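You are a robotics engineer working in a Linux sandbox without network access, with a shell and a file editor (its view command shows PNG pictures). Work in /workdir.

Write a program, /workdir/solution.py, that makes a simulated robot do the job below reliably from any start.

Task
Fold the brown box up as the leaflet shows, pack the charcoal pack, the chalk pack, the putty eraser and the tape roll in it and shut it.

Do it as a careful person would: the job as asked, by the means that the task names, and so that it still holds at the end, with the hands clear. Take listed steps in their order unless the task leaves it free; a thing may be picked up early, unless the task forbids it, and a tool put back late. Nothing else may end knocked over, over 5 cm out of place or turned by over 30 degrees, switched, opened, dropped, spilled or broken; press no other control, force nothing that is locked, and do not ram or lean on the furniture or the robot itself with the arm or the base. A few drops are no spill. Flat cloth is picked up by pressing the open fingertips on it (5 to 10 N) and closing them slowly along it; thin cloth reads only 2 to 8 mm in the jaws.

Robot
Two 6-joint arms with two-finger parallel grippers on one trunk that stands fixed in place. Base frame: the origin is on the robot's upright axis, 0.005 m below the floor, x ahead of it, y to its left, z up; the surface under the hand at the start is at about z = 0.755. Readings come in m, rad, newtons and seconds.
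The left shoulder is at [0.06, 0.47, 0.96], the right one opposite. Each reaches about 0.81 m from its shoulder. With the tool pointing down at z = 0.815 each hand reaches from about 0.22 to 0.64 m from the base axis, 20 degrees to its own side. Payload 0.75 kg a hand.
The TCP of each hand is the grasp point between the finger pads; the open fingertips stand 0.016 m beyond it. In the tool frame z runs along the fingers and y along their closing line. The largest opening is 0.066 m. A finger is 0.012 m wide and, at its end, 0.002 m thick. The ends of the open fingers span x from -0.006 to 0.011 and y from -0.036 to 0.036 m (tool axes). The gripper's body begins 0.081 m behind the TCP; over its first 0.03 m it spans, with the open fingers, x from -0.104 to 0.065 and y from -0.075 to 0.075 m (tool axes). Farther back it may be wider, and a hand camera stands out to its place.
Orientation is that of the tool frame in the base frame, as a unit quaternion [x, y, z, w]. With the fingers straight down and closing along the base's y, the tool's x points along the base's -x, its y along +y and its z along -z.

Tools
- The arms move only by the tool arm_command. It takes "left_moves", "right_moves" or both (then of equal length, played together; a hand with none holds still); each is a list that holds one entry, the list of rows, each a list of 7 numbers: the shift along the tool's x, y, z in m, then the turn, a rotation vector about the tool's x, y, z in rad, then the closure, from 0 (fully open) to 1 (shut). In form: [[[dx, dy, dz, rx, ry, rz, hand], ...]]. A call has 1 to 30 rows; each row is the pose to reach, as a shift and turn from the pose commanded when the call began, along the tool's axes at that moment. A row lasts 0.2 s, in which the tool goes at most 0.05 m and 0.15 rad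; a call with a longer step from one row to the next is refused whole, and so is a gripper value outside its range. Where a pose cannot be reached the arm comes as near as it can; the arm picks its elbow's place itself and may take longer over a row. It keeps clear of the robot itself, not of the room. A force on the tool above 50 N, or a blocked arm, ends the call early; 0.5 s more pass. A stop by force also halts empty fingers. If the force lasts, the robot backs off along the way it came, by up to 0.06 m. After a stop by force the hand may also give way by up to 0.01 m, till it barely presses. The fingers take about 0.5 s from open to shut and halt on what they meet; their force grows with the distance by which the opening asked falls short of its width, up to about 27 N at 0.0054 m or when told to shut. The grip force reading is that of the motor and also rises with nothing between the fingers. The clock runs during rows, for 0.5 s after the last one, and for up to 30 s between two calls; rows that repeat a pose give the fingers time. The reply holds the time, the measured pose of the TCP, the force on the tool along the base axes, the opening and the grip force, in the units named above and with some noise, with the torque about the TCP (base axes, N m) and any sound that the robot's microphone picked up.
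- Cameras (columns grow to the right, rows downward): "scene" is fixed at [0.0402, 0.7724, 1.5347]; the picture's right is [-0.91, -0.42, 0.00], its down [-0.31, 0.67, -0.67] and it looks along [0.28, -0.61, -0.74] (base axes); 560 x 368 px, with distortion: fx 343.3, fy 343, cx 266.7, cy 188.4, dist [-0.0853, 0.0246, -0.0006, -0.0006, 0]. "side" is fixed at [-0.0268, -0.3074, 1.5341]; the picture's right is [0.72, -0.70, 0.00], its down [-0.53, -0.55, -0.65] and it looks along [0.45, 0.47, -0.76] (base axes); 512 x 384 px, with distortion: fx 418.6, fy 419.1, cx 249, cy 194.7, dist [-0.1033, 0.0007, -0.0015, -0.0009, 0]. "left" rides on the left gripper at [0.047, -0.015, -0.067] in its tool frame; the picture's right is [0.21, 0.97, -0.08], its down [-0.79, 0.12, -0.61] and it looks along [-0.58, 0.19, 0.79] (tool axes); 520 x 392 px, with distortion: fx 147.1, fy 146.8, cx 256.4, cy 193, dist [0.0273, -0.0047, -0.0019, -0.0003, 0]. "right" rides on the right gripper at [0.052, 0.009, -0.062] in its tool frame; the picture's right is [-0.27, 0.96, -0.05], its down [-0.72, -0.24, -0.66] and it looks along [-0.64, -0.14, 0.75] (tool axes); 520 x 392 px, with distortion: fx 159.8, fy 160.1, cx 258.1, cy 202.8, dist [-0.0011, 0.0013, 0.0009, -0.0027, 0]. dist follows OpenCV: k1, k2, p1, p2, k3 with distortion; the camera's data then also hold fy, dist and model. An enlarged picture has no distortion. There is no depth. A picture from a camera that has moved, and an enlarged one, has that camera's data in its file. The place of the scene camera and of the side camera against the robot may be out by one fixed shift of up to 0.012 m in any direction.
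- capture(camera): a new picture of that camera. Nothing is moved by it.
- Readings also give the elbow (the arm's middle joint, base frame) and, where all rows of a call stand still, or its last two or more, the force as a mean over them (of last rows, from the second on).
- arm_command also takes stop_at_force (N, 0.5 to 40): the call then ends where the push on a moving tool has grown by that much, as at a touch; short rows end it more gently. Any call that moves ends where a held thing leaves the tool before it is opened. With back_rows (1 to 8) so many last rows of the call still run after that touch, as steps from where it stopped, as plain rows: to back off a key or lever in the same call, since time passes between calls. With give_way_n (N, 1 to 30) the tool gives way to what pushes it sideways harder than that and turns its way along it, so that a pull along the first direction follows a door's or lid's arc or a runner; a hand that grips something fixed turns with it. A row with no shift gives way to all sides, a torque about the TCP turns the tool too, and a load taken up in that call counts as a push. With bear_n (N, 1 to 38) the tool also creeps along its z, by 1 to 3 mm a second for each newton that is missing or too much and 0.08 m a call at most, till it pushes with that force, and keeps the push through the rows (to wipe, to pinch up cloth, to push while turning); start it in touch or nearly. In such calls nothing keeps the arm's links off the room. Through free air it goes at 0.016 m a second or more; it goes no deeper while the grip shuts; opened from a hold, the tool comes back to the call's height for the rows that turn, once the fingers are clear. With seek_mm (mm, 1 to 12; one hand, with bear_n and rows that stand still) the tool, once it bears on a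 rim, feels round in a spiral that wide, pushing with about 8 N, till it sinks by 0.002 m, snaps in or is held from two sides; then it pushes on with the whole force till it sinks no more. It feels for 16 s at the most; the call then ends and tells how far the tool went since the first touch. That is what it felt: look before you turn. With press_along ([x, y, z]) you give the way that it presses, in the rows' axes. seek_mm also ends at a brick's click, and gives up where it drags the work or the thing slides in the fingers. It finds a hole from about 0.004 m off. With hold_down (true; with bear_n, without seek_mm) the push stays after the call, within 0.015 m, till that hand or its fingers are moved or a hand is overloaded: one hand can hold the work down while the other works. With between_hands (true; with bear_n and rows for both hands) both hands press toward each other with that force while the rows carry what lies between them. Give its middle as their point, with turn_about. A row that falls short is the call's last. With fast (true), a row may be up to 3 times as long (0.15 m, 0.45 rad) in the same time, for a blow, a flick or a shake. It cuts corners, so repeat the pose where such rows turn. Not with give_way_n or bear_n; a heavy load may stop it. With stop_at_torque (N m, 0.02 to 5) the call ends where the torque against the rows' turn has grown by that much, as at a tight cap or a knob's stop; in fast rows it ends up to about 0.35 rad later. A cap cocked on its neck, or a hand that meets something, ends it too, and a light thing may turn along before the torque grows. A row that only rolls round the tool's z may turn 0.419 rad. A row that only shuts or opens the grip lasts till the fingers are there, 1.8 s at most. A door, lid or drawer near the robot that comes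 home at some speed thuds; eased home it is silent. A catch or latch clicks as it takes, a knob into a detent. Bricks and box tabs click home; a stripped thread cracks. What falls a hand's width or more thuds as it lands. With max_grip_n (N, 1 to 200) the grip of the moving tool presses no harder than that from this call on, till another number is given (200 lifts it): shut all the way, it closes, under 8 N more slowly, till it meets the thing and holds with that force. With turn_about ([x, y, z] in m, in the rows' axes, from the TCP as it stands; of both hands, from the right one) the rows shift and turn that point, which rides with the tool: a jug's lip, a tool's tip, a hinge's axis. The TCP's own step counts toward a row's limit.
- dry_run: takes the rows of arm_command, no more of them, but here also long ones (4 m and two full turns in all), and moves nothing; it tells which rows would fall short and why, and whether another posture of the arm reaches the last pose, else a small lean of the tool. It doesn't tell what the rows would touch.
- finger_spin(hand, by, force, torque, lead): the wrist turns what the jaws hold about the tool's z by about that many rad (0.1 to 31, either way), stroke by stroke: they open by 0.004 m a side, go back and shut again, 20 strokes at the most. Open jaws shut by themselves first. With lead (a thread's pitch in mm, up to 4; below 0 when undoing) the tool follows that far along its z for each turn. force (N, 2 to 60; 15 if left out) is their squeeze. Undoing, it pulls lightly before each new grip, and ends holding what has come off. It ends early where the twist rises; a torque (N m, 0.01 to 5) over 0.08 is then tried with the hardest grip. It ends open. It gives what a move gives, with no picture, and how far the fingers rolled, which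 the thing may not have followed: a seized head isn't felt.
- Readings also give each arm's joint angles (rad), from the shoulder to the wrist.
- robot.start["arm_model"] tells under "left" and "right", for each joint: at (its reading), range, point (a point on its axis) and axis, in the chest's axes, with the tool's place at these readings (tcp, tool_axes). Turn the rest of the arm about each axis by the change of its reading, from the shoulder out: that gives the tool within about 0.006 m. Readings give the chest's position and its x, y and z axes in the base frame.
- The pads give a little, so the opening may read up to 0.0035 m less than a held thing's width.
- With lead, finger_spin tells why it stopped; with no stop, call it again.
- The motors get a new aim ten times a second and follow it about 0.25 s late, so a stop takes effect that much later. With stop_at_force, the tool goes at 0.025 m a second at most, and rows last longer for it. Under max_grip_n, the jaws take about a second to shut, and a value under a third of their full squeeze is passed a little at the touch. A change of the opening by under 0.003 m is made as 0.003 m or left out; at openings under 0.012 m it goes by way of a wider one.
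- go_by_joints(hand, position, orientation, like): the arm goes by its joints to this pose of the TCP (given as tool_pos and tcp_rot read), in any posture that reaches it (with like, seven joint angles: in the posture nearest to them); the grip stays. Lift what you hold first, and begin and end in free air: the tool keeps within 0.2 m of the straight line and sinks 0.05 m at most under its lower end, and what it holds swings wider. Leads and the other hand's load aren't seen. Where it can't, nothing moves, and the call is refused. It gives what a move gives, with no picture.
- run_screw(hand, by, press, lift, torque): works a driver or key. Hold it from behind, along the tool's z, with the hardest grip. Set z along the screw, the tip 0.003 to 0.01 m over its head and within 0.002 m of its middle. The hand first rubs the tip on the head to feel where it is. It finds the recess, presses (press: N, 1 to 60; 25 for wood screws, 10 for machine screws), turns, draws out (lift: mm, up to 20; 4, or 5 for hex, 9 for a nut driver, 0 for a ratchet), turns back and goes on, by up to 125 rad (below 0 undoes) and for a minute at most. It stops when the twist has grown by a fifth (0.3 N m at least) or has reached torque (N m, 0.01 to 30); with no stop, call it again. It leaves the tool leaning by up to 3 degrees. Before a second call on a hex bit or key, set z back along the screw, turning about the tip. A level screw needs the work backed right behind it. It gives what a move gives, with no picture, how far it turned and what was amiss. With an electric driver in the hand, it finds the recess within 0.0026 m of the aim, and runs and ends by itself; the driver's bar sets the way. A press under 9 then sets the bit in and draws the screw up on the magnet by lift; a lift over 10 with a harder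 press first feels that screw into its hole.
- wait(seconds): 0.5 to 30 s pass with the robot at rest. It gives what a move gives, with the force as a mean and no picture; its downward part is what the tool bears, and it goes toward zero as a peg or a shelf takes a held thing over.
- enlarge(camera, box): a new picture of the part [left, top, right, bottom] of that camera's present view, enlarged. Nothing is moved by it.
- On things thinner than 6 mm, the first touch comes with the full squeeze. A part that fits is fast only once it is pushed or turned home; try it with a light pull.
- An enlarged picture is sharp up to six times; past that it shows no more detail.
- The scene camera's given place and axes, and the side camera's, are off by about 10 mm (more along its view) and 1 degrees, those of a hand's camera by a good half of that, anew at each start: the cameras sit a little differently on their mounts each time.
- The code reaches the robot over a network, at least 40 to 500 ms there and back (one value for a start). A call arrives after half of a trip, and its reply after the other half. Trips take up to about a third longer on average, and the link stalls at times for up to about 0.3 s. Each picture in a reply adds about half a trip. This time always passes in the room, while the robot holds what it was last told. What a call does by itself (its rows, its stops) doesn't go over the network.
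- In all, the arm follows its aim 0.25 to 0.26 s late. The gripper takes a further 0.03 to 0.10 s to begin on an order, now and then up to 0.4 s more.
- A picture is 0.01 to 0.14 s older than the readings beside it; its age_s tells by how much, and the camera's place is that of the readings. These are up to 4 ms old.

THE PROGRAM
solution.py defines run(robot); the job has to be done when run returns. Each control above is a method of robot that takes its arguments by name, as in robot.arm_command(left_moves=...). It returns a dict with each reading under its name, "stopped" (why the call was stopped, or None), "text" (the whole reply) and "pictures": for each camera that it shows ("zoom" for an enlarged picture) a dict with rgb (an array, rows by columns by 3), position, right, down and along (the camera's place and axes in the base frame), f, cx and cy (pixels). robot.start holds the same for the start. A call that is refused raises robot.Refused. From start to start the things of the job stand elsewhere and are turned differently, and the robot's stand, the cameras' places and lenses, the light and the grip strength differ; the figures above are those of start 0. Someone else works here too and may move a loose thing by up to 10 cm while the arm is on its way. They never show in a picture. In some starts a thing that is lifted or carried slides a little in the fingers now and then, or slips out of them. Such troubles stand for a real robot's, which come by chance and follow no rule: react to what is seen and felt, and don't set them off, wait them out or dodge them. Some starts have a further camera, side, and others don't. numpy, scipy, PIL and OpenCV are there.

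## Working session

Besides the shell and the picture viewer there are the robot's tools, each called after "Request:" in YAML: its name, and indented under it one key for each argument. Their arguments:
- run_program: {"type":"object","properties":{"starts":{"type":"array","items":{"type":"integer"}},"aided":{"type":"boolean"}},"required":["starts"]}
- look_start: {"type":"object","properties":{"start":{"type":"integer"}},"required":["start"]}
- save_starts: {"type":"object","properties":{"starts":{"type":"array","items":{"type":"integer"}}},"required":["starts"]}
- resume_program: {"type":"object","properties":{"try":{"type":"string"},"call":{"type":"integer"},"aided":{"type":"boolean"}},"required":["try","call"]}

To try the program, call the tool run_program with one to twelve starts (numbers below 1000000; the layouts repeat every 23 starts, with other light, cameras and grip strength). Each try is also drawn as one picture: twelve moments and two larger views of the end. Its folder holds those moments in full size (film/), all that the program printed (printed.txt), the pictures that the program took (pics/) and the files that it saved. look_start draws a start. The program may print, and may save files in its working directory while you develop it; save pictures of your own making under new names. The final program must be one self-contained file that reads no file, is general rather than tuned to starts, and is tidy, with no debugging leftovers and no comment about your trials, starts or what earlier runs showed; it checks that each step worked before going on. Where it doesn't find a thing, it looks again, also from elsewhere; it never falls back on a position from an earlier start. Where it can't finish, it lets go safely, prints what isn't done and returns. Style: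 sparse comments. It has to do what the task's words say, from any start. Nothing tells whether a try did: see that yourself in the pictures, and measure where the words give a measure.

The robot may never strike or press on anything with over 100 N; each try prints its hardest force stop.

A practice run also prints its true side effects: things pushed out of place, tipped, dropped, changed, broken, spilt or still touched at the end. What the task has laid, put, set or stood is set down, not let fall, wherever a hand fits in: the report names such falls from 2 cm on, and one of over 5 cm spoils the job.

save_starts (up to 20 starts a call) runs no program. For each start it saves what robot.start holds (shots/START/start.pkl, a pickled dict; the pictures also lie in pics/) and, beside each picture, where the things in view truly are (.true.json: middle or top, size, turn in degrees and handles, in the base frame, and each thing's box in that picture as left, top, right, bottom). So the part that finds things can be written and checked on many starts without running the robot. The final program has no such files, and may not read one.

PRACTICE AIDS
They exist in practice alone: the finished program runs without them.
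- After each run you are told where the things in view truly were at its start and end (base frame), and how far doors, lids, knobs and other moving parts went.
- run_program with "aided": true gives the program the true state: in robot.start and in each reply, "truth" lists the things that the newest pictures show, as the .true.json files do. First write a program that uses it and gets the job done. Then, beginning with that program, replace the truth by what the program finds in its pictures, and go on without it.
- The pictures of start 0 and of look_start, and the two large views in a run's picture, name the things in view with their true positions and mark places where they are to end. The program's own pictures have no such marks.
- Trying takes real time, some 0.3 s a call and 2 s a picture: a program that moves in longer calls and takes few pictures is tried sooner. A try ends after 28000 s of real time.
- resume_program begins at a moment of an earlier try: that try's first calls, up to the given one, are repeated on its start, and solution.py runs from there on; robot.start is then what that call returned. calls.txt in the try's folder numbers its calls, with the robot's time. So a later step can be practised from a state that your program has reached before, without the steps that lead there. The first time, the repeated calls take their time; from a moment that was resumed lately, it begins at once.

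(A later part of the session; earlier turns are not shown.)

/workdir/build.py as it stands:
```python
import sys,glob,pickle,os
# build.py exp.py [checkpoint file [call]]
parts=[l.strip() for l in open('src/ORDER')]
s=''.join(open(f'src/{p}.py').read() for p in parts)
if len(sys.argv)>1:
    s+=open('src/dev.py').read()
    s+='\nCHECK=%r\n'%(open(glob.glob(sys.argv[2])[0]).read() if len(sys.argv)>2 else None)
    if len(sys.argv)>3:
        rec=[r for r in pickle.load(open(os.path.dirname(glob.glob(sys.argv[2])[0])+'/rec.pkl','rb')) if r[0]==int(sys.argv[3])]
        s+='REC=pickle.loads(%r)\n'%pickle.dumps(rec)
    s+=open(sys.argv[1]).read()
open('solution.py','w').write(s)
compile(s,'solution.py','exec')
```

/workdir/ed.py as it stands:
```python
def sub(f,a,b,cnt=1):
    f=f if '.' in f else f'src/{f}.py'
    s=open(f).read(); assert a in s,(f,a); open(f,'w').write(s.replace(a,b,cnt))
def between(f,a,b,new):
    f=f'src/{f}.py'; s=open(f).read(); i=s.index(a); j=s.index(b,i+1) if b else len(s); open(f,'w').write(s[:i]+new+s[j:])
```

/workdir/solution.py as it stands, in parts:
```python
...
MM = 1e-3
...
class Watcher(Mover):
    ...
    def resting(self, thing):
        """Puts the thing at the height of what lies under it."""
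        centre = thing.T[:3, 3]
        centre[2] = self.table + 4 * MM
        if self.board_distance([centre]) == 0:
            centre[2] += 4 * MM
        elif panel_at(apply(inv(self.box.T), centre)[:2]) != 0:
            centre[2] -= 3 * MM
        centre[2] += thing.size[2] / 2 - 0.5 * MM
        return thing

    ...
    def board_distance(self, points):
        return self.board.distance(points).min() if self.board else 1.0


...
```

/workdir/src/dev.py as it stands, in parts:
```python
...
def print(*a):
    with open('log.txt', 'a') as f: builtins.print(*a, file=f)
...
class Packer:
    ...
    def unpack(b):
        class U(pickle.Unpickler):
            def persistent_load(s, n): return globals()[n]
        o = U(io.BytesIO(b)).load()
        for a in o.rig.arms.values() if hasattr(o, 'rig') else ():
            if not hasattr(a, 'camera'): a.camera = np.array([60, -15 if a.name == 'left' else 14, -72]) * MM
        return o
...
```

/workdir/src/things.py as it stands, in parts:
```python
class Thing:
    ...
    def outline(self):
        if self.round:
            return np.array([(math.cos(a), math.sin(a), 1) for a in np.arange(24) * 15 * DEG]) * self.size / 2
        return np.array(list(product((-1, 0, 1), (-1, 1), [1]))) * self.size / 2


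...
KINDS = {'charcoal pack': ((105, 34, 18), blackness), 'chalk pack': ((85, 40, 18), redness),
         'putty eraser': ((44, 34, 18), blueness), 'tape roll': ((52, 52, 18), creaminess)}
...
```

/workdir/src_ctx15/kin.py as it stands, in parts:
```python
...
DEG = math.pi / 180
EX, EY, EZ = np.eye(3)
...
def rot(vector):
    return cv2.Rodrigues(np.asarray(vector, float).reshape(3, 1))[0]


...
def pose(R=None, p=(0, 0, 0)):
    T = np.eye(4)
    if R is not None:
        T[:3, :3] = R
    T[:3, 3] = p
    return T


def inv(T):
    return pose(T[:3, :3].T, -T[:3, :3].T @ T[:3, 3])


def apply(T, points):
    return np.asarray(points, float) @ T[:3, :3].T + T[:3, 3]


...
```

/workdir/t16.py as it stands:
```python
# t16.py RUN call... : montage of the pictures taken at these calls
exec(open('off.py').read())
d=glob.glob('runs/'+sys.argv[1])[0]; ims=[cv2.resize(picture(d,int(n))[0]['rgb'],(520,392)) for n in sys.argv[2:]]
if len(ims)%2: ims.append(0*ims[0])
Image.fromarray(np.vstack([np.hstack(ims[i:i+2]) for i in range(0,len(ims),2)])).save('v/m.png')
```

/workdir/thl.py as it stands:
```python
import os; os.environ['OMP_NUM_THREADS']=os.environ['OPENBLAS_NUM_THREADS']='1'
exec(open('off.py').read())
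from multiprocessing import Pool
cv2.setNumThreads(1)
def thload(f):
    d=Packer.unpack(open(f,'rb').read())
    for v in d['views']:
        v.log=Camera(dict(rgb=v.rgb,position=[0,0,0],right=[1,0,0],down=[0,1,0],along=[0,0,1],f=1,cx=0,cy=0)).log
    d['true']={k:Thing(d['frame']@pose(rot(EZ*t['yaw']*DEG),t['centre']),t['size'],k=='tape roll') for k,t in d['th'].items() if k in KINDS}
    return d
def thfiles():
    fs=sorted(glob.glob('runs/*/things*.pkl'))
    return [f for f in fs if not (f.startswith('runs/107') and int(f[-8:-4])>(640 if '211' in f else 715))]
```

Request:
run_program:
  starts: [226,229,230,222,1051,1014]
  aided: true

```text
start 226: the program ran to its end; ended at 2020 s after 886 calls; force stops 0; side effects: none; picture: runs/112_start226/film.png
truly, at the start (base frame, m): brown box middle [0.449, 0.172, 0.742], turned 3.0 degrees; charcoal pack middle [0.544, -0.11, 0.759], turned 86.0 degrees; brown box inside top [0.449, 0.174, 0.744], turned 3.0 degrees; chalk pack middle [0.467, -0.098, 0.758], turned -150.0 degrees; putty eraser middle [0.373, -0.085, 0.757], turned -111.0 degrees; tape roll middle [0.294, -0.124, 0.759], turned -143.0 degrees; narrow green board middle [0.418, -0.106, 0.745], turned -93.0 degrees; brown box left front ear middle [0.341, 0.045, 0.742], turned to -0.0 degrees (shut 90.0, open 0.0); brown box inner wall middle [0.458, 0.002, 0.742], turned to 0.0 degrees (shut 90.0, open 0.0); brown box wall top middle [0.456, 0.027, 0.742], turned to -0.0 degrees (shut 90.0, open 0.0); brown box left side middle [0.335, 0.166, 0.742], turned to 0.0 degrees (shut 90.0, open 0.0); brown box front wall middle [0.455, 0.053, 0.742], turned to -0.0 degrees (shut 90.0, open 0.0); red drape middle [0.378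, -0.346, 0.76], its own corners [[0.347, -0.326, 0.742], [0.294, -0.39, 0.758], [0.443, -0.41, 0.742], [0.409, -0.259, 0.742]], 29% lying open; brown box left back ear middle [0.329, 0.285, 0.742], turned to 0.0 degrees (shut 90.0, open 0.0); brown box back wall middle [0.443, 0.291, 0.742], turned to -0.0 degrees (shut 90.0, open 0.0); brown box right front ear middle [0.569, 0.057, 0.742], turned to -0.0 degrees (shut 90.0, open 0.0)
truly, at the end (base frame, m): brown box middle [0.392, 0.068, 0.742], turned -5.0 degrees; charcoal pack middle [0.443, 0.058, 0.753], turned 86.0 degrees; brown box inside top [0.392, 0.07, 0.744], turned -5.0 degrees; chalk pack middle [0.387, 0.04, 0.752], turned -95.0 degrees; putty eraser middle [0.342, 0.043, 0.752], turned -95.0 degrees; tape roll middle [0.361, 0.12, 0.753], turned 100.0 degrees; red drape middle [0.378, -0.346, 0.76], its own corners [[0.347, -0.326, 0.742], [0.294, -0.39, 0.758], [0.443, -0.41, 0.742], [0.409, -0.259, 0.742]], 29% lying open; brown box left back ear middle [0.334, 0.167, 0.765], turned to 89.4 degrees (shut 90.0, open 0.0); brown box back wall middle [0.401, 0.165, 0.765], turned to 87.4 degrees (shut 90.0, open 0.0); brown box left lid wing middle [0.308, 0.08, 0.767], turned to 96.2 degrees (shut 90.0, open 0.0); brown box left side middle [0.301, 0.076, 0.765], turned to 89.6 degrees (shut 90.0, open 0.0); brown box lid middle [0.393, 0.075, 0.784], turned to 94.7 degrees (shut 90.0, open 0.0); brown box right back ear middle [0.466, 0.155, 0.765], turned to 89.4 degrees (shut 90.0, open 0.0); brown box wall top middle [0.384, -0.025, 0.787], turned to 92.3 degrees (shut 90.0, open 0.0); brown box left front ear middle [0.321, -0.019, 0.765], turned to 89.6 degrees (shut 90.0, open 0.0);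 narrow green board middle [0.441, -0.101, 0.745], turned -93.0 degrees
truly, parts that move: brown box left front ear turns from 90 (shut) to 0 (open) degrees: -0 at the start, -4.5 to 145.7 on the way, 89.6 at the end; brown box inner wall turns from 90 (shut) to 0 (open) degrees: 0 at the start, 0 to 136.1 on the way, 86.8 at the end; brown box wall top turns from 90 (shut) to 0 (open) degrees: -0 at the start, -0.1 to 93.8 on the way, 92.3 at the end; brown box left side turns from 90 (shut) to 0 (open) degrees: 0 at the start, 0 to 137.8 on the way, 89.6 at the end; brown box front wall turns from 90 (shut) to 0 (open) degrees: -0 at the start, -1.9 to 90.7 on the way, 89.4 at the end; brown box left back ear turns from 90 (shut) to 0 (open) degrees: 0 at the start, -4.6 to 145.6 on the way, 89.4 at the end; brown box back wall turns from 90 (shut) to 0 (open) degrees: -0 at the start, -1.9 to 90.5 on the way, 87.4 at the end; brown box right front ear turns from 90 (shut) to 0 (open) degrees: -0 at the start, -4.8 to 146.7 on the way, 89.6 at the end

start 229: the program ran to its end; ended at 1858 s after 803 calls; force stops 0; side effects: none; picture: runs/112_start229/film.png
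truly, at the start (base frame, m): brown box middle [0.406, 0.082, 0.743], turned 16.0 degrees; charcoal pack middle [0.578, -0.165, 0.759], turned 116.0 degrees; brown box inside top [0.405, 0.083, 0.744], turned 16.0 degrees; chalk pack middle [0.486, -0.169, 0.758], turned -164.0 degrees; putty eraser middle [0.409, -0.193, 0.758], turned 110.0 degrees; tape roll middle [0.332, -0.205, 0.758], turned -75.0 degrees; brown box left side middle [0.296, 0.051, 0.743], turned to 0.0 degrees (shut 90.0, open 0.0); narrow green board middle [0.455, -0.191, 0.745], turned -78.0 degrees; brown box left front ear middle [0.329, -0.067, 0.743], turned to -0.0 degrees (shut 90.0, open 0.0); brown box left back ear middle [0.264, 0.165, 0.743], turned to 0.0 degrees (shut 90.0, open 0.0); brown box back wall middle [0.373, 0.196, 0.743], turned to -0.0 degrees (shut 90.0, open 0.0); brown box inner wall middle [0.452, -0.083, 0.743], turned to 0.0 degrees (shut 90.0, open 0.0); brown box wall top middle [0.445, -0.058, 0.743], turned to 0.0 degrees (shut 90.0, open 0.0); brown box front wall middle [0.438, -0.033, 0.743], turned to -0.0 degrees (shut 90.0, open 0.0); brown box right side middle [0.516, 0.112, 0.743], turned to 0.0 degrees (shut 90.0, open 0.0); brown box right back ear middle [0.483, 0.227, 0.743], turned to 0.0 degrees (shut 90.0, open 0.0)
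truly, at the end (base frame, m): brown box middle [0.389, 0.003, 0.743], turned -1.0 degrees; charcoal pack middle [0.374, 0.064, 0.754], turned 179.0 degrees; brown box inside top [0.389, 0.004, 0.744], turned -1.0 degrees; chalk pack middle [0.416, -0.016, 0.754], turned -91.0 degrees; putty eraser middle [0.358, 0.014, 0.753], turned -1.0 degrees; tape roll middle [0.346, -0.045, 0.754], turned -105.0 degrees; brown box left back ear middle [0.324, 0.097, 0.766], turned to 89.4 degrees (shut 90.0, open 0.0); brown box wall top middle [0.388, -0.091, 0.788], turned to 92.2 degrees (shut 90.0, open 0.0); brown box left front ear middle [0.325, -0.09, 0.766], turned to 89.6 degrees (shut 90.0, open 0.0); red drape middle [0.435, -0.427, 0.76], its own corners [[0.4, -0.413, 0.742], [0.36, -0.486, 0.758], [0.517, -0.483, 0.742], [0.448, -0.335, 0.742]], 29% lying open; brown box back wall middle [0.39, 0.1, 0.766], turned to 87.4 degrees (shut 90.0, open 0.0); brown box front wall middle [0.388, -0.094, 0.766], turned to 89.4 degrees (shut 90.0, open 0.0); brown box inner wall middle [0.388, -0.087, 0.766], turned to 86.9 degrees (shut 90.0, open 0.0); brown box lid flap middle [0.388, -0.083, 0.763], turned to 84.9 degrees (shut 90.0, open 0.0); narrow green board middle [0.459, -0.189, 0.745], turned -78.0 degrees; brown box right front ear middle [0.451, -0.092, 0.766], turned to 89.6 degrees (shut 90.0, open 0.0)
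truly, parts that move: brown box left side turns from 90 (shut) to 0 (open) degrees: 0 at the start, 0 to 137.4 on the way, 89.6 at the end; brown box left front ear turns from 90 (shut) to 0 (open) degrees: -0 at the start, -4.2 to 144.3 on the way, 89.6 at the end; brown box left back ear turns from 90 (shut) to 0 (open) degrees: 0 at the start, -4.4 to 145.6 on the way, 89.4 at the end; brown box back wall turns from 90 (shut) to 0 (open) degrees: -0 at the start, -1.9 to 90.5 on the way, 87.4 at the end; brown box inner wall turns from 90 (shut) to 0 (open) degrees: 0 at the start, 0 to 125.5 on the way, 86.9 at the end; brown box wall top turns from 90 (shut) to 0 (open) degrees: 0 at the start, 0 to 93.8 on the way, 92.2 at the end; brown box front wall turns from 90 (shut) to 0 (open) degrees: -0 at the start, -1.5 to 90.7 on the way, 89.4 at the end; brown box right side turns from 90 (shut) to 0 (open) degrees: 0 at the start, -0.1 to 137.1 on the way, 89.6 at the end

start 230: the program ran to its end; ended at 1875 s after 768 calls; force stops 0; side effects: none; picture: runs/112_start230/film.png
truly, at the start (base frame, m): brown box middle [0.468, 0.219, 0.756], turned 13.0 degrees; charcoal pack middle [0.326, -0.111, 0.771], turned 107.0 degrees; brown box inside top [0.468, 0.221, 0.758], turned 13.0 degrees; chalk pack middle [0.409, -0.101, 0.771], turned 160.0 degrees; putty eraser middle [0.484, -0.08, 0.771], turned 111.0 degrees; tape roll middle [0.576, -0.013, 0.771], turned -128.0 degrees; brown box left side middle [0.357, 0.193, 0.756], turned to 0.0 degrees (shut 90.0, open 0.0); brown box back wall middle [0.44, 0.335, 0.756], turned to -0.0 degrees (shut 90.0, open 0.0); brown box left back ear middle [0.33, 0.308, 0.756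], turned to 0.0 degrees (shut 90.0, open 0.0); brown box front wall middle [0.496, 0.103, 0.756], turned to -0.0 degrees (shut 90.0, open 0.0); brown box left front ear middle [0.386, 0.074, 0.756], turned to -0.0 degrees (shut 90.0, open 0.0); brown box right side middle [0.579, 0.246, 0.756], turned to 0.0 degrees (shut 90.0, open 0.0); brown box wall top middle [0.502, 0.078, 0.756], turned to -0.0 degrees (shut 90.0, open 0.0); narrow green board middle [0.447, -0.073, 0.758], turned 108.0 degrees; brown box inner wall middle [0.508, 0.053, 0.756], turned to 0.0 degrees (shut 90.0, open 0.0); brown box right back ear middle [0.551, 0.361, 0.756], turned to 0.0 degrees (shut 90.0, open 0.0)
truly, at the end (base frame, m): brown box middle [0.374, 0.104, 0.756], turned 6.0 degrees; charcoal pack middle [0.354, 0.166, 0.766], turned 6.0 degrees; brown box inside top [0.374, 0.106, 0.758], turned 6.0 degrees; chalk pack middle [0.337, 0.08, 0.766], turned 96.0 degrees; putty eraser middle [0.398, 0.051, 0.766], turned -175.0 degrees; tape roll middle [0.407, 0.113, 0.767], turned -89.0 degrees; brown box left back ear middle [0.298, 0.191, 0.779], turned to 89.4 degrees (shut 90.0, open 0.0); brown box back wall middle [0.364, 0.202, 0.779], turned to 87.3 degrees (shut 90.0, open 0.0); red drape middle [0.419, -0.323, 0.773], its own corners [[0.386, -0.308, 0.755], [0.342, -0.378, 0.772], [0.495, -0.379, 0.755], [0.438, -0.234, 0.755]], 28% lying open; brown box lid middle [0.373, 0.111, 0.798], turned to 94.6 degrees (shut 90.0, open 0.0); brown box right back ear middle [0.43, 0.204, 0.779], turned to 89.4 degrees (shut 90.0, open 0.0); brown box left lid wing middle [0.289, 0.1, 0.78], turned to 96.2 degrees (shut 90.0, open 0.0); brown box left side middle [0.282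, 0.095, 0.779], turned to 89.5 degrees (shut 90.0, open 0.0); brown box right lid wing middle [0.458, 0.117, 0.78], turned to 96.3 degrees (shut 90.0, open 0.0); brown box right side middle [0.465, 0.114, 0.779], turned to 89.5 degrees (shut 90.0, open 0.0); brown box wall top middle [0.383, 0.011, 0.801], turned to 92.1 degrees (shut 90.0, open 0.0)
truly, parts that move: brown box left side turns from 90 (shut) to 0 (open) degrees: 0 at the start, -0.4 to 136.7 on the way, 89.5 at the end; brown box back wall turns from 90 (shut) to 0 (open) degrees: -0 at the start, -2.2 to 90.5 on the way, 87.3 at the end; brown box left back ear turns from 90 (shut) to 0 (open) degrees: 0 at the start, -3.4 to 144.9 on the way, 89.4 at the end; brown box front wall turns from 90 (shut) to 0 (open) degrees: -0 at the start, -2.5 to 90.7 on the way, 89.4 at the end; brown box left front ear turns from 90 (shut) to 0 (open) degrees: -0 at the start, -3.2 to 145.7 on the way, 89.6 at the end; brown box right side turns from 90 (shut) to 0 (open) degrees: 0 at the start, -0.1 to 137.1 on the way, 89.5 at the end; brown box wall top turns from 90 (shut) to 0 (open) degrees: -0 at the start, -0 to 93.8 on the way, 92.1 at the end; brown box inner wall turns from 90 (shut) to 0 (open) degrees: 0 at the start, 0 to 133.8 on the way, 87 at the end

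start 222: the program ran to its end; ended at 1994 s after 871 calls; force stops 0; side effects: none; picture: runs/112_start222/film.png
truly, at the start (base frame, m): brown box middle [0.437, 0.188, 0.754], turned 4.0 degrees; charcoal pack middle [0.555, -0.121, 0.77], turned 108.0 degrees; brown box inside top [0.437, 0.19, 0.756], turned 4.0 degrees; chalk pack middle [0.483, -0.119, 0.77], turned 77.0 degrees; putty eraser middle [0.426, -0.104, 0.769], turned 5.0 degrees; tape roll middle [0.358, -0.093, 0.771], turned 163.0 degrees; narrow green board middle [0.451, -0.105, 0.757], turned -102.0 degrees; brown box left side middle [0.323, 0.181, 0.754], turned to 0.0 degrees (shut 90.0, open 0.0); brown box left front ear middle [0.331, 0.059, 0.754], turned to -0.0 degrees (shut 90.0, open 0.0); red drape middle [0.406, -0.323, 0.771], its own corners [[0.374, -0.307, 0.753], [0.327, -0.374, 0.77], [0.478, -0.382, 0.753], [0.43, -0.235, 0.753]], 28% lying open; brown box inner wall middle [0.448, 0.018, 0.754], turned to 0.0 degrees (shut 90.0, open 0.0); brown box front wall middle [0.445, 0.069, 0.754], turned to -0.0 degrees (shut 90.0, open 0.0); brown box wall top middle [0.447, 0.043, 0.754], turned to -0.0 degrees (shut 90.0, open 0.0); brown box left back ear middle [0.316, 0.299, 0.754], turned to 0.0 degrees (shut 90.0, open 0.0); brown box back wall middle [0.43, 0.307, 0.754], turned to -0.0 degrees (shut 90.0, open 0.0); brown box right side middle [0.551, 0.195, 0.754], turned to 0.0 degrees (shut 90.0, open 0.0)
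truly, at the end (base frame, m): brown box middle [0.413, 0.094, 0.754], turned -2.0 degrees; charcoal pack middle [0.387, 0.131, 0.764], turned 87.0 degrees; brown box inside top [0.413, 0.095, 0.756], turned -2.0 degrees; chalk pack middle [0.443, 0.062, 0.765], turned 87.0 degrees; putty eraser middle [0.37, 0.05, 0.764], turned -3.0 degrees; brown box left back ear middle [0.351, 0.19, 0.777], turned to 89.4 degrees (shut 90.0, open 0.0); red drape middle [0.406, -0.323, 0.771], its own corners [[0.374, -0.307, 0.753], [0.327, -0.374, 0.77], [0.478, -0.382, 0.753], [0.43, -0.235, 0.753]], 28% lying open; brown box back wall middle [0.417, 0.191, 0.777], turned to 87.4 degrees (shut 90.0, open 0.0); brown box left lid wing middle [0.328, 0.102, 0.778], turned to 96.6 degrees (shut 90.0, open 0.0); brown box left side middle [0.322, 0.097, 0.777], turned to 89.6 degrees (shut 90.0, open 0.0); brown box lid middle [0.413, 0.101, 0.796], turned to 94.7 degrees (shut 90.0, open 0.0); brown box right back ear middle [0.483, 0.184, 0.777], turned to 89.4 degrees (shut 90.0, open 0.0); narrow green board middle [0.451, -0.105, 0.757], turned -102.0 degrees; brown box wall top middle [0.409, 0.0, 0.799], turned to 92.9 degrees (shut 90.0, open 0.0); brown box left front ear middle [0.346, 0.003, 0.777], turned to 89.6 degrees (shut 90.0, open 0.0)
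truly, parts that move: brown box left side turns from 90 (shut) to 0 (open) degrees: 0 at the start, -0.1 to 136.9 on the way, 89.6 at the end; brown box left front ear turns from 90 (shut) to 0 (open) degrees: -0 at the start, -3.5 to 143.6 on the way, 89.6 at the end; brown box inner wall turns from 90 (shut) to 0 (open) degrees: 0 at the start, 0 to 127.9 on the way, 86.2 at the end; brown box front wall turns from 90 (shut) to 0 (open) degrees: -0 at the start, -2.4 to 90.7 on the way, 89.4 at the end; brown box wall top turns from 90 (shut) to 0 (open) degrees: -0 at the start, -0.1 to 94.3 on the way, 92.9 at the end; brown box left back ear turns from 90 (shut) to 0 (open) degrees: 0 at the start, -3.7 to 145.2 on the way, 89.4 at the end; brown box back wall turns from 90 (shut) to 0 (open) degrees: -0 at the start, -2 to 90.5 on the way, 87.4 at the end; brown box right side turns from 90 (shut) to 0 (open) degrees: 0 at the start, -0.4 to 137.3 on the way, 89.6 at the end

start 1051: the program ran to its end; ended at 1838 s after 775 calls; force stops 0; side effects: none; picture: runs/112_start1051/film.png
truly, at the start (base frame, m): brown box middle [0.429, 0.153, 0.749], turned 9.0 degrees; charcoal pack middle [0.561, -0.155, 0.765], turned -104.0 degrees; brown box inside top [0.429, 0.154, 0.751], turned 9.0 degrees; chalk pack middle [0.485, -0.154, 0.765], turned 106.0 degrees; putty eraser middle [0.421, -0.169, 0.765], turned -129.0 degrees; tape roll middle [0.331, -0.169, 0.766], turned 71.0 degrees; narrow green board middle [0.446, -0.171, 0.752], turned -82.0 degrees; brown box left side middle [0.316, 0.135, 0.749], turned to 0.0 degrees (shut 90.0, open 0.0); brown box left front ear middle [0.335, 0.015, 0.749], turned to -0.0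 degrees (shut 90.0, open 0.0); brown box inner wall middle [0.456, -0.016, 0.749], turned to 0.0 degrees (shut 90.0, open 0.0); brown box left back ear middle [0.298, 0.252, 0.749], turned to 0.0 degrees (shut 90.0, open 0.0); brown box wall top middle [0.452, 0.009, 0.749], turned to 0.0 degrees (shut 90.0, open 0.0); brown box front wall middle [0.448, 0.035, 0.749], turned to -0.0 degrees (shut 90.0, open 0.0); red drape middle [0.455, -0.364, 0.766], its own corners [[0.422, -0.352, 0.748], [0.382, -0.424, 0.765], [0.533, -0.416, 0.748], [0.47, -0.274, 0.748]], 28% lying open; brown box back wall middle [0.41, 0.27, 0.749], turned to -0.0 degrees (shut 90.0, open 0.0); brown box left lid wing middle [0.289, 0.37, 0.749], turned to 0.0 degrees (shut 90.0, open 0.0)
truly, at the end (base frame, m): brown box middle [0.392, 0.009, 0.749], turned -1.0 degrees; charcoal pack middle [0.442, 0.002, 0.759], turned -90.0 degrees; brown box inside top [0.392, 0.011, 0.751], turned -1.0 degrees; chalk pack middle [0.39, -0.02, 0.759], turned 89.0 degrees; tape roll middle [0.353, 0.061, 0.761], turned 65.0 degrees; brown box left back ear middle [0.327, 0.104, 0.772], turned to 89.4 degrees (shut 90.0, open 0.0); red drape middle [0.455, -0.364, 0.766], its own corners [[0.422, -0.352, 0.748], [0.382, -0.424, 0.765], [0.533, -0.416, 0.748], [0.47, -0.274, 0.748]], 28% lying open; brown box wall top middle [0.391, -0.084, 0.794], turned to 92.2 degrees (shut 90.0, open 0.0); brown box left front ear middle [0.328, -0.083, 0.772], turned to 89.6 degrees (shut 90.0, open 0.0); brown box back wall middle [0.394, 0.107, 0.772], turned to 87.4 degrees (shut 90.0, open 0.0); brown box front wall middle [0.391, -0.088, 0.772], turned to 89.4 degrees (shut 90.0, open 0.0); narrow green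 board middle [0.446, -0.171, 0.752], turned -82.0 degrees; brown box inner wall middle [0.391, -0.081, 0.772], turned to 86.9 degrees (shut 90.0, open 0.0); brown box lid flap middle [0.391, -0.076, 0.769], turned to 85.0 degrees (shut 90.0, open 0.0); brown box right back ear middle [0.46, 0.102, 0.772], turned to 89.4 degrees (shut 90.0, open 0.0); brown box right front ear middle [0.454, -0.085, 0.772], turned to 89.6 degrees (shut 90.0, open 0.0)
truly, parts that move: brown box left side turns from 90 (shut) to 0 (open) degrees: 0 at the start, 0 to 137.1 on the way, 89.5 at the end; brown box left front ear turns from 90 (shut) to 0 (open) degrees: -0 at the start, -3.7 to 144.9 on the way, 89.6 at the end; brown box inner wall turns from 90 (shut) to 0 (open) degrees: 0 at the start, 0 to 125.5 on the way, 86.9 at the end; brown box left back ear turns from 90 (shut) to 0 (open) degrees: 0 at the start, -3.9 to 146.2 on the way, 89.4 at the end; brown box wall top turns from 90 (shut) to 0 (open) degrees: 0 at the start, 0 to 93.8 on the way, 92.2 at the end; brown box front wall turns from 90 (shut) to 0 (open) degrees: -0 at the start, -2 to 90.7 on the way, 89.4 at the end; brown box back wall turns from 90 (shut) to 0 (open) degrees: -0 at the start, -1.1 to 90.5 on the way, 87.4 at the end; brown box left lid wing turns from 90 (shut) to 0 (open) degrees: 0 at the start, 0 to 163.3 on the way, 97.3 at the end

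start 1014: the program ran to its end; ended at 1978 s after 802 calls; force stops 0; side effects: none; picture: runs/112_start1014/film.png
truly, at the start (base frame, m): brown box middle [0.425, 0.055, 0.745], turned -12.0 degrees; charcoal pack middle [0.48, -0.273, 0.76], turned 85.0 degrees; brown box inside top [0.426, 0.057, 0.746], turned -12.0 degrees; chalk pack middle [0.393, -0.245, 0.76], turned -92.0 degrees; putty eraser middle [0.332, -0.24, 0.759], turned -142.0 degrees; tape roll middle [0.276, -0.197, 0.76], turned 174.0 degrees; brown box left side middle [0.314, 0.078, 0.745], turned to 0.0 degrees (shut 90.0, open 0.0); brown box left front ear middle [0.289, -0.041, 0.745], turned to -0.0 degrees (shut 90.0, open 0.0); brown box front wall middle [0.401, -0.062, 0.745], turned to -0.0 degrees (shut 90.0, open 0.0); brown box wall top middle [0.396, -0.087, 0.745], turned to 0.0 degrees (shut 90.0, open 0.0); brown box left back ear middle [0.338, 0.194, 0.745], turned to 0.0 degrees (shut 90.0, open 0.0); brown box back wall middle [0.45, 0.172, 0.745], turned to -0.0 degrees (shut 90.0, open 0.0); brown box inner wall middle [0.391, -0.112, 0.745], turned to 0.0 degrees (shut 90.0, open 0.0); brown box right side middle [0.537, 0.032, 0.745], turned to 0.0 degrees (shut 90.0, open 0.0); red drape middle [0.322, -0.421, 0.762], its own corners [[0.293, -0.4, 0.744], [0.235, -0.459, 0.76], [0.382, -0.494, 0.744], [0.361, -0.339, 0.744]], 28% lying open; brown box right front ear middle [0.512, -0.087, 0.745], turned to -0.0 degrees (shut 90.0, open 0.0)
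truly, at the end (base frame, m): brown box middle [0.397, 0.001, 0.745], turned 2.0 degrees; charcoal pack middle [0.382, 0.061, 0.755], turned -178.0 degrees; brown box inside top [0.397, 0.003, 0.746], turned 2.0 degrees; chalk pack middle [0.369, 0.01, 0.755], turned -178.0 degrees; putty eraser middle [0.367, -0.048, 0.754], turned -178.0 degrees; tape roll middle [0.434, -0.036, 0.755], turned -58.0 degrees; red drape middle [0.322, -0.421, 0.762], its own corners [[0.293, -0.4, 0.744], [0.235, -0.459, 0.76], [0.382, -0.494, 0.744], [0.361, -0.339, 0.744]], 28% lying open; narrow green board middle [0.378, -0.236, 0.747], turned -105.0 degrees; brown box wall top middle [0.4, -0.092, 0.79], turned to 92.2 degrees (shut 90.0, open 0.0); brown box left back ear middle [0.327, 0.093, 0.767], turned to 89.4 degrees (shut 90.0, open 0.0); brown box left front ear middle [0.336, -0.094, 0.768], turned to 89.6 degrees (shut 90.0, open 0.0); brown box back wall middle [0.393, 0.099, 0.767], turned to 87.4 degrees (shut 90.0, open 0.0); brown box front wall middle [0.4, -0.095, 0.767], turned to 89.4 degrees (shut 90.0, open 0.0); brown box inner wall middle [0.399, -0.088, 0.767], turned to 86.9 degrees (shut 90.0, open 0.0); brown box lid flap middle [0.399, -0.084, 0.765], turned to 85.0 degrees (shut 90.0, open 0.0); brown box right back ear middle [0.46, 0.097, 0.767], turned to 89.4 degrees (shut 90.0, open 0.0)
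truly, parts that move: brown box left side turns from 90 (shut) to 0 (open) degrees: 0 at the start, -0.2 to 137 on the way, 89.5 at the end; brown box left front ear turns from 90 (shut) to 0 (open) degrees: -0 at the start, -3.6 to 145.7 on the way, 89.6 at the end; brown box front wall turns from 90 (shut) to 0 (open) degrees: -0 at the start, -1.6 to 90.7 on the way, 89.4 at the end; brown box wall top turns from 90 (shut) to 0 (open) degrees: 0 at the start, -0.1 to 93.9 on the way, 92.2 at the end; brown box left back ear turns from 90 (shut) to 0 (open) degrees: 0 at the start, -3.8 to 145.3 on the way, 89.4 at the end; brown box back wall turns from 90 (shut) to 0 (open) degrees: -0 at the start, -1.9 to 90.5 on the way, 87.4 at the end; brown box inner wall turns from 90 (shut) to 0 (open) degrees: 0 at the start, 0 to 127.6 on the way, 86.9 at the end; brown box right side turns from 90 (shut) to 0 (open) degrees: 0 at the start, 0 to 136.9 on the way, 89.6 at the end
```

```bash
cd /workdir; grep -E "TROUBLE|MISSING|#END|TILT" runs/109_*/log.txt | cut -c6-200
```

```text
grep: runs/109_*/log.txt: No such file or directory
```

```bash
cd /workdir; grep -E "TROUBLE|MISSING|#END|TILT" runs/112_*/log.txt | cut -c10-190; sed -n '/CHECKPOINT 16/,$p' runs/112_start226/log.txt | cut -c1-170 | head -40
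```

```text
start1014/log.txt:#END lid=95 w-=97 top=92 s-=90 flap=85 inner=87 fe-=90 front=89 be-=89 back=87 be+=89
start1051/log.txt:#END lid=95 top=92 w-=97 s-=90 flap=85 inner=87 front=89 fe-=90 w+=97 fe+=90 be-=89 back=87 be+=89
start222/log.txt:#524 TROUBLE 12 a fold springs back too far @ start_wing:1757 confirm:1258
start222/log.txt:#END lid=95 top=93 w-=97 s-=90 inner=86 flap=85 front=89 fe-=90 w+=94 fe+=90 s+=90 be-=89 back=87 be+=89
start226/log.txt:#608 TROUBLE 17 the charcoal pack is no longer there @ pack:1998 transfer:1969 pick_up:1954
start226/log.txt:#696 TROUBLE 19 the putty eraser is not in the fingers @ pack:1998 transfer:1969 pick_up:1965
start226/log.txt:#726 TROUBLE 19 the charcoal pack slipped out of the fingers @ pack:1998 transfer:1977
start226/log.txt:#END lid=95 top=92 w-=96 inner=87 flap=85 s-=90 front=89 fe-=90 w+=98 fe+=90 s+=90 be-=89 back=87 be+=89
start229/log.txt:#END lid=95 top=92 w-=98 s-=90 flap=85 inner=87 front=89 fe-=90 w+=97 s+=90 back=87 be-=89 be+=89
start230/log.txt:#END lid=95 top=92 w-=96 s-=90 flap=85 inner=87 front=89 fe-=90 w+=96 back=87 s+=90 fe+=90 be-=89 be+=89
CHECKPOINT 16 call 579
#594 LOOK [389,70] -5 d[0,0] a0.85 top=92(-7) inner=87(+9)
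#600 LOOK [389,70] -5 d[1,0] a0.86 top=92(-7) inner=87(+9)
#606 THINGS char [544,-114] d8 z-8 1° | chal [461,-103] d2 z0 -0° | putt [366,-89] d1 z1 -1° | tape [288,-130] d3 z-1 0°
#608 TROUBLE 17 the charcoal pack is no longer there @ pack:1998 transfer:1969 pick_up:1954
#619 LOOK [389,70] -5 d[0,0] a0.86 top=92(-7) inner=87(+9)
#625 LOOK [389,70] -5 d[0,0] a0.85 top=92(-7) inner=87(+9)
#631 THINGS char [544,-114] d8 z-8 1° | chal [462,-103] d2 z0 1° | putt [366,-89] d1 z1 1° | tape [288,-129] d2 z-1 0°
#652 LOOK [389,70] -5 d[1,0] a0.85 top=92(-7) inner=87(+9)
#658 THINGS char [544,-114] d8 z-8 2° | chal [462,-102] d2 z0 -0° | putt [366,-89] d1 z1 -1° | tape [357,122] d1 z1 0°
CHECKPOINT 17 call 658
#681 LOOK [389,70] -4 d[1,0] a0.86 top=92(-7) inner=87(+9)
#687 THINGS char [545,-115] d8 z-8 -0° | chal [386,42] d1 z2 -0° | putt [366,-89] d1 z1 1° | tape [357,122] d1 z1 0°
CHECKPOINT 18 call 687
#696 TROUBLE 19 the putty eraser is not in the fingers @ pack:1998 transfer:1969 pick_up:1965
#707 LOOK [389,70] -4 d[1,0] a0.86 top=92(-7) inner=87(+9)
#713 LOOK [389,70] -4 d[1,0] a0.86 top=92(-7) inner=87(+9)
#719 THINGS char [544,-114] d8 z-8 1° | chal [386,42] d1 z2 -0° | putt [282,-102] d2 z1 -0° | tape [358,122] d1 z1 0°
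  #725 ! stopped in row 6 (right hand): the held thing left the tool; the commanded pose is now the measured one
#726 TROUBLE 19 the charcoal pack slipped out of the fingers @ pack:1998 transfer:1977
#740 LOOK [389,70] -4 d[1,0] a0.85 top=92(-7) inner=87(+9)
#746 LOOK [389,70] -4 d[1,0] a0.85 top=92(-7) inner=87(+9)
#752 THINGS char [547,-114] d6 z-8 -0° | chal [386,42] d1 z2 -0° | putt [295,-100] d1 z1 -0° | tape [357,122] d1 z1 0°
#771 LOOK [390,73] -5 d[1,0] a0.84 top=92(-7) inner=87(+9)
#777 THINGS char [546,-115] d6 z-8 -0° | chal [386,44] d2 z2 -0° | putt [338,47] d2 z2 -0° | tape [358,123] d1 z1 0°
CHECKPOINT 19 call 777
#796 LOOK [386,74] -5 d[1,0] a0.80 top=92(-7) inner=87(+9)
#802 THINGS char [437,62] d1 z1 -0° | chal [381,45] d2 z2 1° | putt [336,47] d1 z2 2° | tape [354,125] d1 z1 0°
CHECKPOINT 20 call 802
#808 LOOK [386,74] -5 d[1,0] a0.79 top=92(-7) inner=87(+9) back=31(-1) lid=45(-45) flap=60(+4)
#864 LOOK [386,64] -5 d[1,0] a0.75 top=92(-7) inner=87(+9) back=87(+1) lid=95(-4) flap=85(+23)
#879 LOOK [386,64] -5 d[1,0] a0.74 top=92(-7) inner=87(+9) back=48(+40) lid=95(-4) flap=85(+23)
CHECKPOINT 21 call 879
#END lid=95 top=92 w-=96 inner=87 flap=85 s-=90 front=89 fe-=90 w+=98 fe+=90 s+=90 be-=89 back=87 be+=89
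CHECKPOINT end call 886
```

```bash
cd /workdir && grep SURVEY runs/112_*/log.txt | cut -c10-190; cat > t35.py <<'E'
exec(open('thl.py').read())
for r in sorted(glob.glob('runs/*/')):
    fs=sorted(glob.glob(r+'things*.pkl'))
    if not fs or int(r[5:8])<81: continue
    d=Packer.unpack(open(fs[0],'rb').read()); t=d['th'].get('narrow green board'); b=d['board']
    if not t or not b: continue
    T=d['frame']@pose(rot(EZ*t['yaw']*DEG),t['centre']); C=apply(inv(T)@b.T,b.outline()); h=np.array(t['size'])/2
    e=np.r_[-C.min(0)[:2]-h[:2],C.max(0)[:2]-h[:2]]*1000
    m=min(((h-np.abs(apply(inv(T)@d['frame'],np.array(d['th'][k]['centre']))))[:2].min()*1000).round() for k in KINDS if k in d['th'])
    print(r[5:-1],(h[:2]*2000).round().astype(int).tolist(),e.round().astype(int).tolist(),int(m),end=' ; ')
E
python3 t35.py; python3 t16.py 112_start226 607 722 $(grep capture runs/112_start226/calls.txt | awk '$1>746 && $1<753 {print $1}') 2>&1 | tail -1;  awk '$1>719 && $1<728' runs/112_start226/calls.txt | tr '\n' ';'
```

```text
start1014/log.txt:#116 SURVEY [426.  55. 745.] off [-2. -0.  0.] agree 0.82 edge [0.22, 0.22] board [ 375. -236.] [117. 320.   8.]
start1051/log.txt:#117 SURVEY [433. 149. 750.] off [-1. -1.  1.] agree 0.34 edge [0.24, -0.08] board [ 443. -173.] [316. 112.   8.]
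start222/log.txt:#134 SURVEY [438. 182. 755.] off [-3. -6.  1.] agree 0.68 edge [0.23, 0.04] board [ 446. -112.] [128. 301.   8.]
start226/log.txt:#110 SURVEY [446. 167. 743.] off [-4. -5. -0.] agree 0.94 edge [0.23, 0.12] board [ 387. -109.] [117. 280.   8.]
start229/log.txt:#122 SURVEY [405.  85. 745.] off [-2.  1.  2.] agree 0.69 edge [0.21, -0.06] board [ 453. -192.] [344. 129.   8.]
start230/log.txt:#96 SURVEY [477. 218. 758.] off [ 9. -1.  2.] agree 0.98 edge [0.24, -0.02] board [455. -74.] [344. 114.   8.]
081_start46 [111, 343] [5, -2, 5, 5] 30 ; 081_start60 [114, 341] [2, 5, 1, -2] 43 ; 081_start61 [125, 299] [2, -1, 2, 3] 44 ; 081_start62 [111, 315] [2, 2, 2, 1] 38 ; 081_start64 [111, 341] [1, 3, 4, 0] 35 ; 081_start65 [115, 326] [2, 2, 3, -50] 33 ; 084_start47 [113, 303] [2, 2, 1, 0] 33 ; 084_start48 [116, 320] [0, 2, 1, -2] 42 ; 084_start49 [123, 346] [0, -1, 1, 1] 43 ; 084_start50 [128, 335] [0, 3, 2, -1] 47 ; 084_start51 [112, 333] [3, 4, 3, -1] 28 ; 084_start52 [125, 334] [-1, 1, 2, -2] 29 ; 087_start119 [128, 335] [0, 3, 1, -4] 47 ; 090_start119 [128, 335] [0, 4, 1, -4] 47 ; 090_start133 [111, 341] [0, 3, 4, 0] 35 ; 090_start146 [128, 328] [3, 0, 2, 1] 43 ; 090_start149 [120, 333] [0, 2, 2, 0] 45 ; 090_start150 [121, 321] [0, 1, 3, 0] 37 ; 090_start151 [118, 336] [1, -1, 3, 3] 45 ; 090_start153 [125, 299] [1, 0, 4, 3] 44 ; 090_start157 [115, 326] [2, 1, 3, -47] 33 ; 095_start201 [118, 324] [2, 2, 3, 1] 48 ; 095_start204 [113, 299] [4, -3, 3, 3] 25 ; 095_start205 [119, 343] [2, 4, 3, -2] 37 ; 095_start207 [111, 343] [3, -3, 5, 4] 30 ; 095_start209 [116, 320] [0, 2, 2, -1] 42 ; 095_start210 [123, 346] [0, -1, 1, 2] 43 ; 101_start201 [118, 324] [2, 2, 2, 1] 48 ; 101_start204 [113, 299] [4, -2, 3, 3] 25 ; 101_start205 [119, 343] [2, 4, 3, -3] 37 ; 101_start208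 [113, 303] [2, 2, 2, -47] 33 ; 101_start209 [116, 320] [0, 2, 2, -1] 42 ; 101_start210 [123, 346] [0, 0, 1, 1] 43 ; 107_start211 [128, 335] [0, 4, 2, -2] 47 ; 107_start222 [125, 299] [2, 0, 3, 3] 44 ; 112_start1014 [116, 320] [0, 2, 2, -1] 42 ; 112_start1051 [111, 315] [0, 2, 1, -1] 38 ; 112_start222 [125, 299] [2, 0, 3, 3] 44 ; 112_start226 [115, 326] [2, 1, 3, -46] 33 ; 112_start229 [126, 342] [2, 0, 3, 2] 45 ; 112_start230 [111, 343] [4, -2, 6, 5] 30 ; ValueError: 607 is not in list
720 1626.8 s arm_command;721 1626.9 s capture;722 1628.8 s arm_command;723 1631.3 s arm_command;724 1633.7 s arm_command;725 1636.2 s arm_command;726 1637.1 s arm_command;727 1638.6 s arm_command;
```

```bash
cd /workdir && cat > /tmp/e.py <<'E'
from ed import *
sub('watch','''        """Puts the thing at the height of what lies under it."""''','''        """Puts the thing at the height of what lies under it. It may itself hide the board's end."""''')
sub('watch',"if self.board_distance([centre]) == 0:","if self.board_distance([centre]) < 25 * MM:")
E
PYTHONPATH=. python3 /tmp/e.py && python3 build.py && rm -rf src_ctx16 && cp -r src src_ctx16 && python3 -c "
import ast;ast.parse(open('solution.py').read())" && grep -c "truth\|pickle" solution.py
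```

```text
0
```

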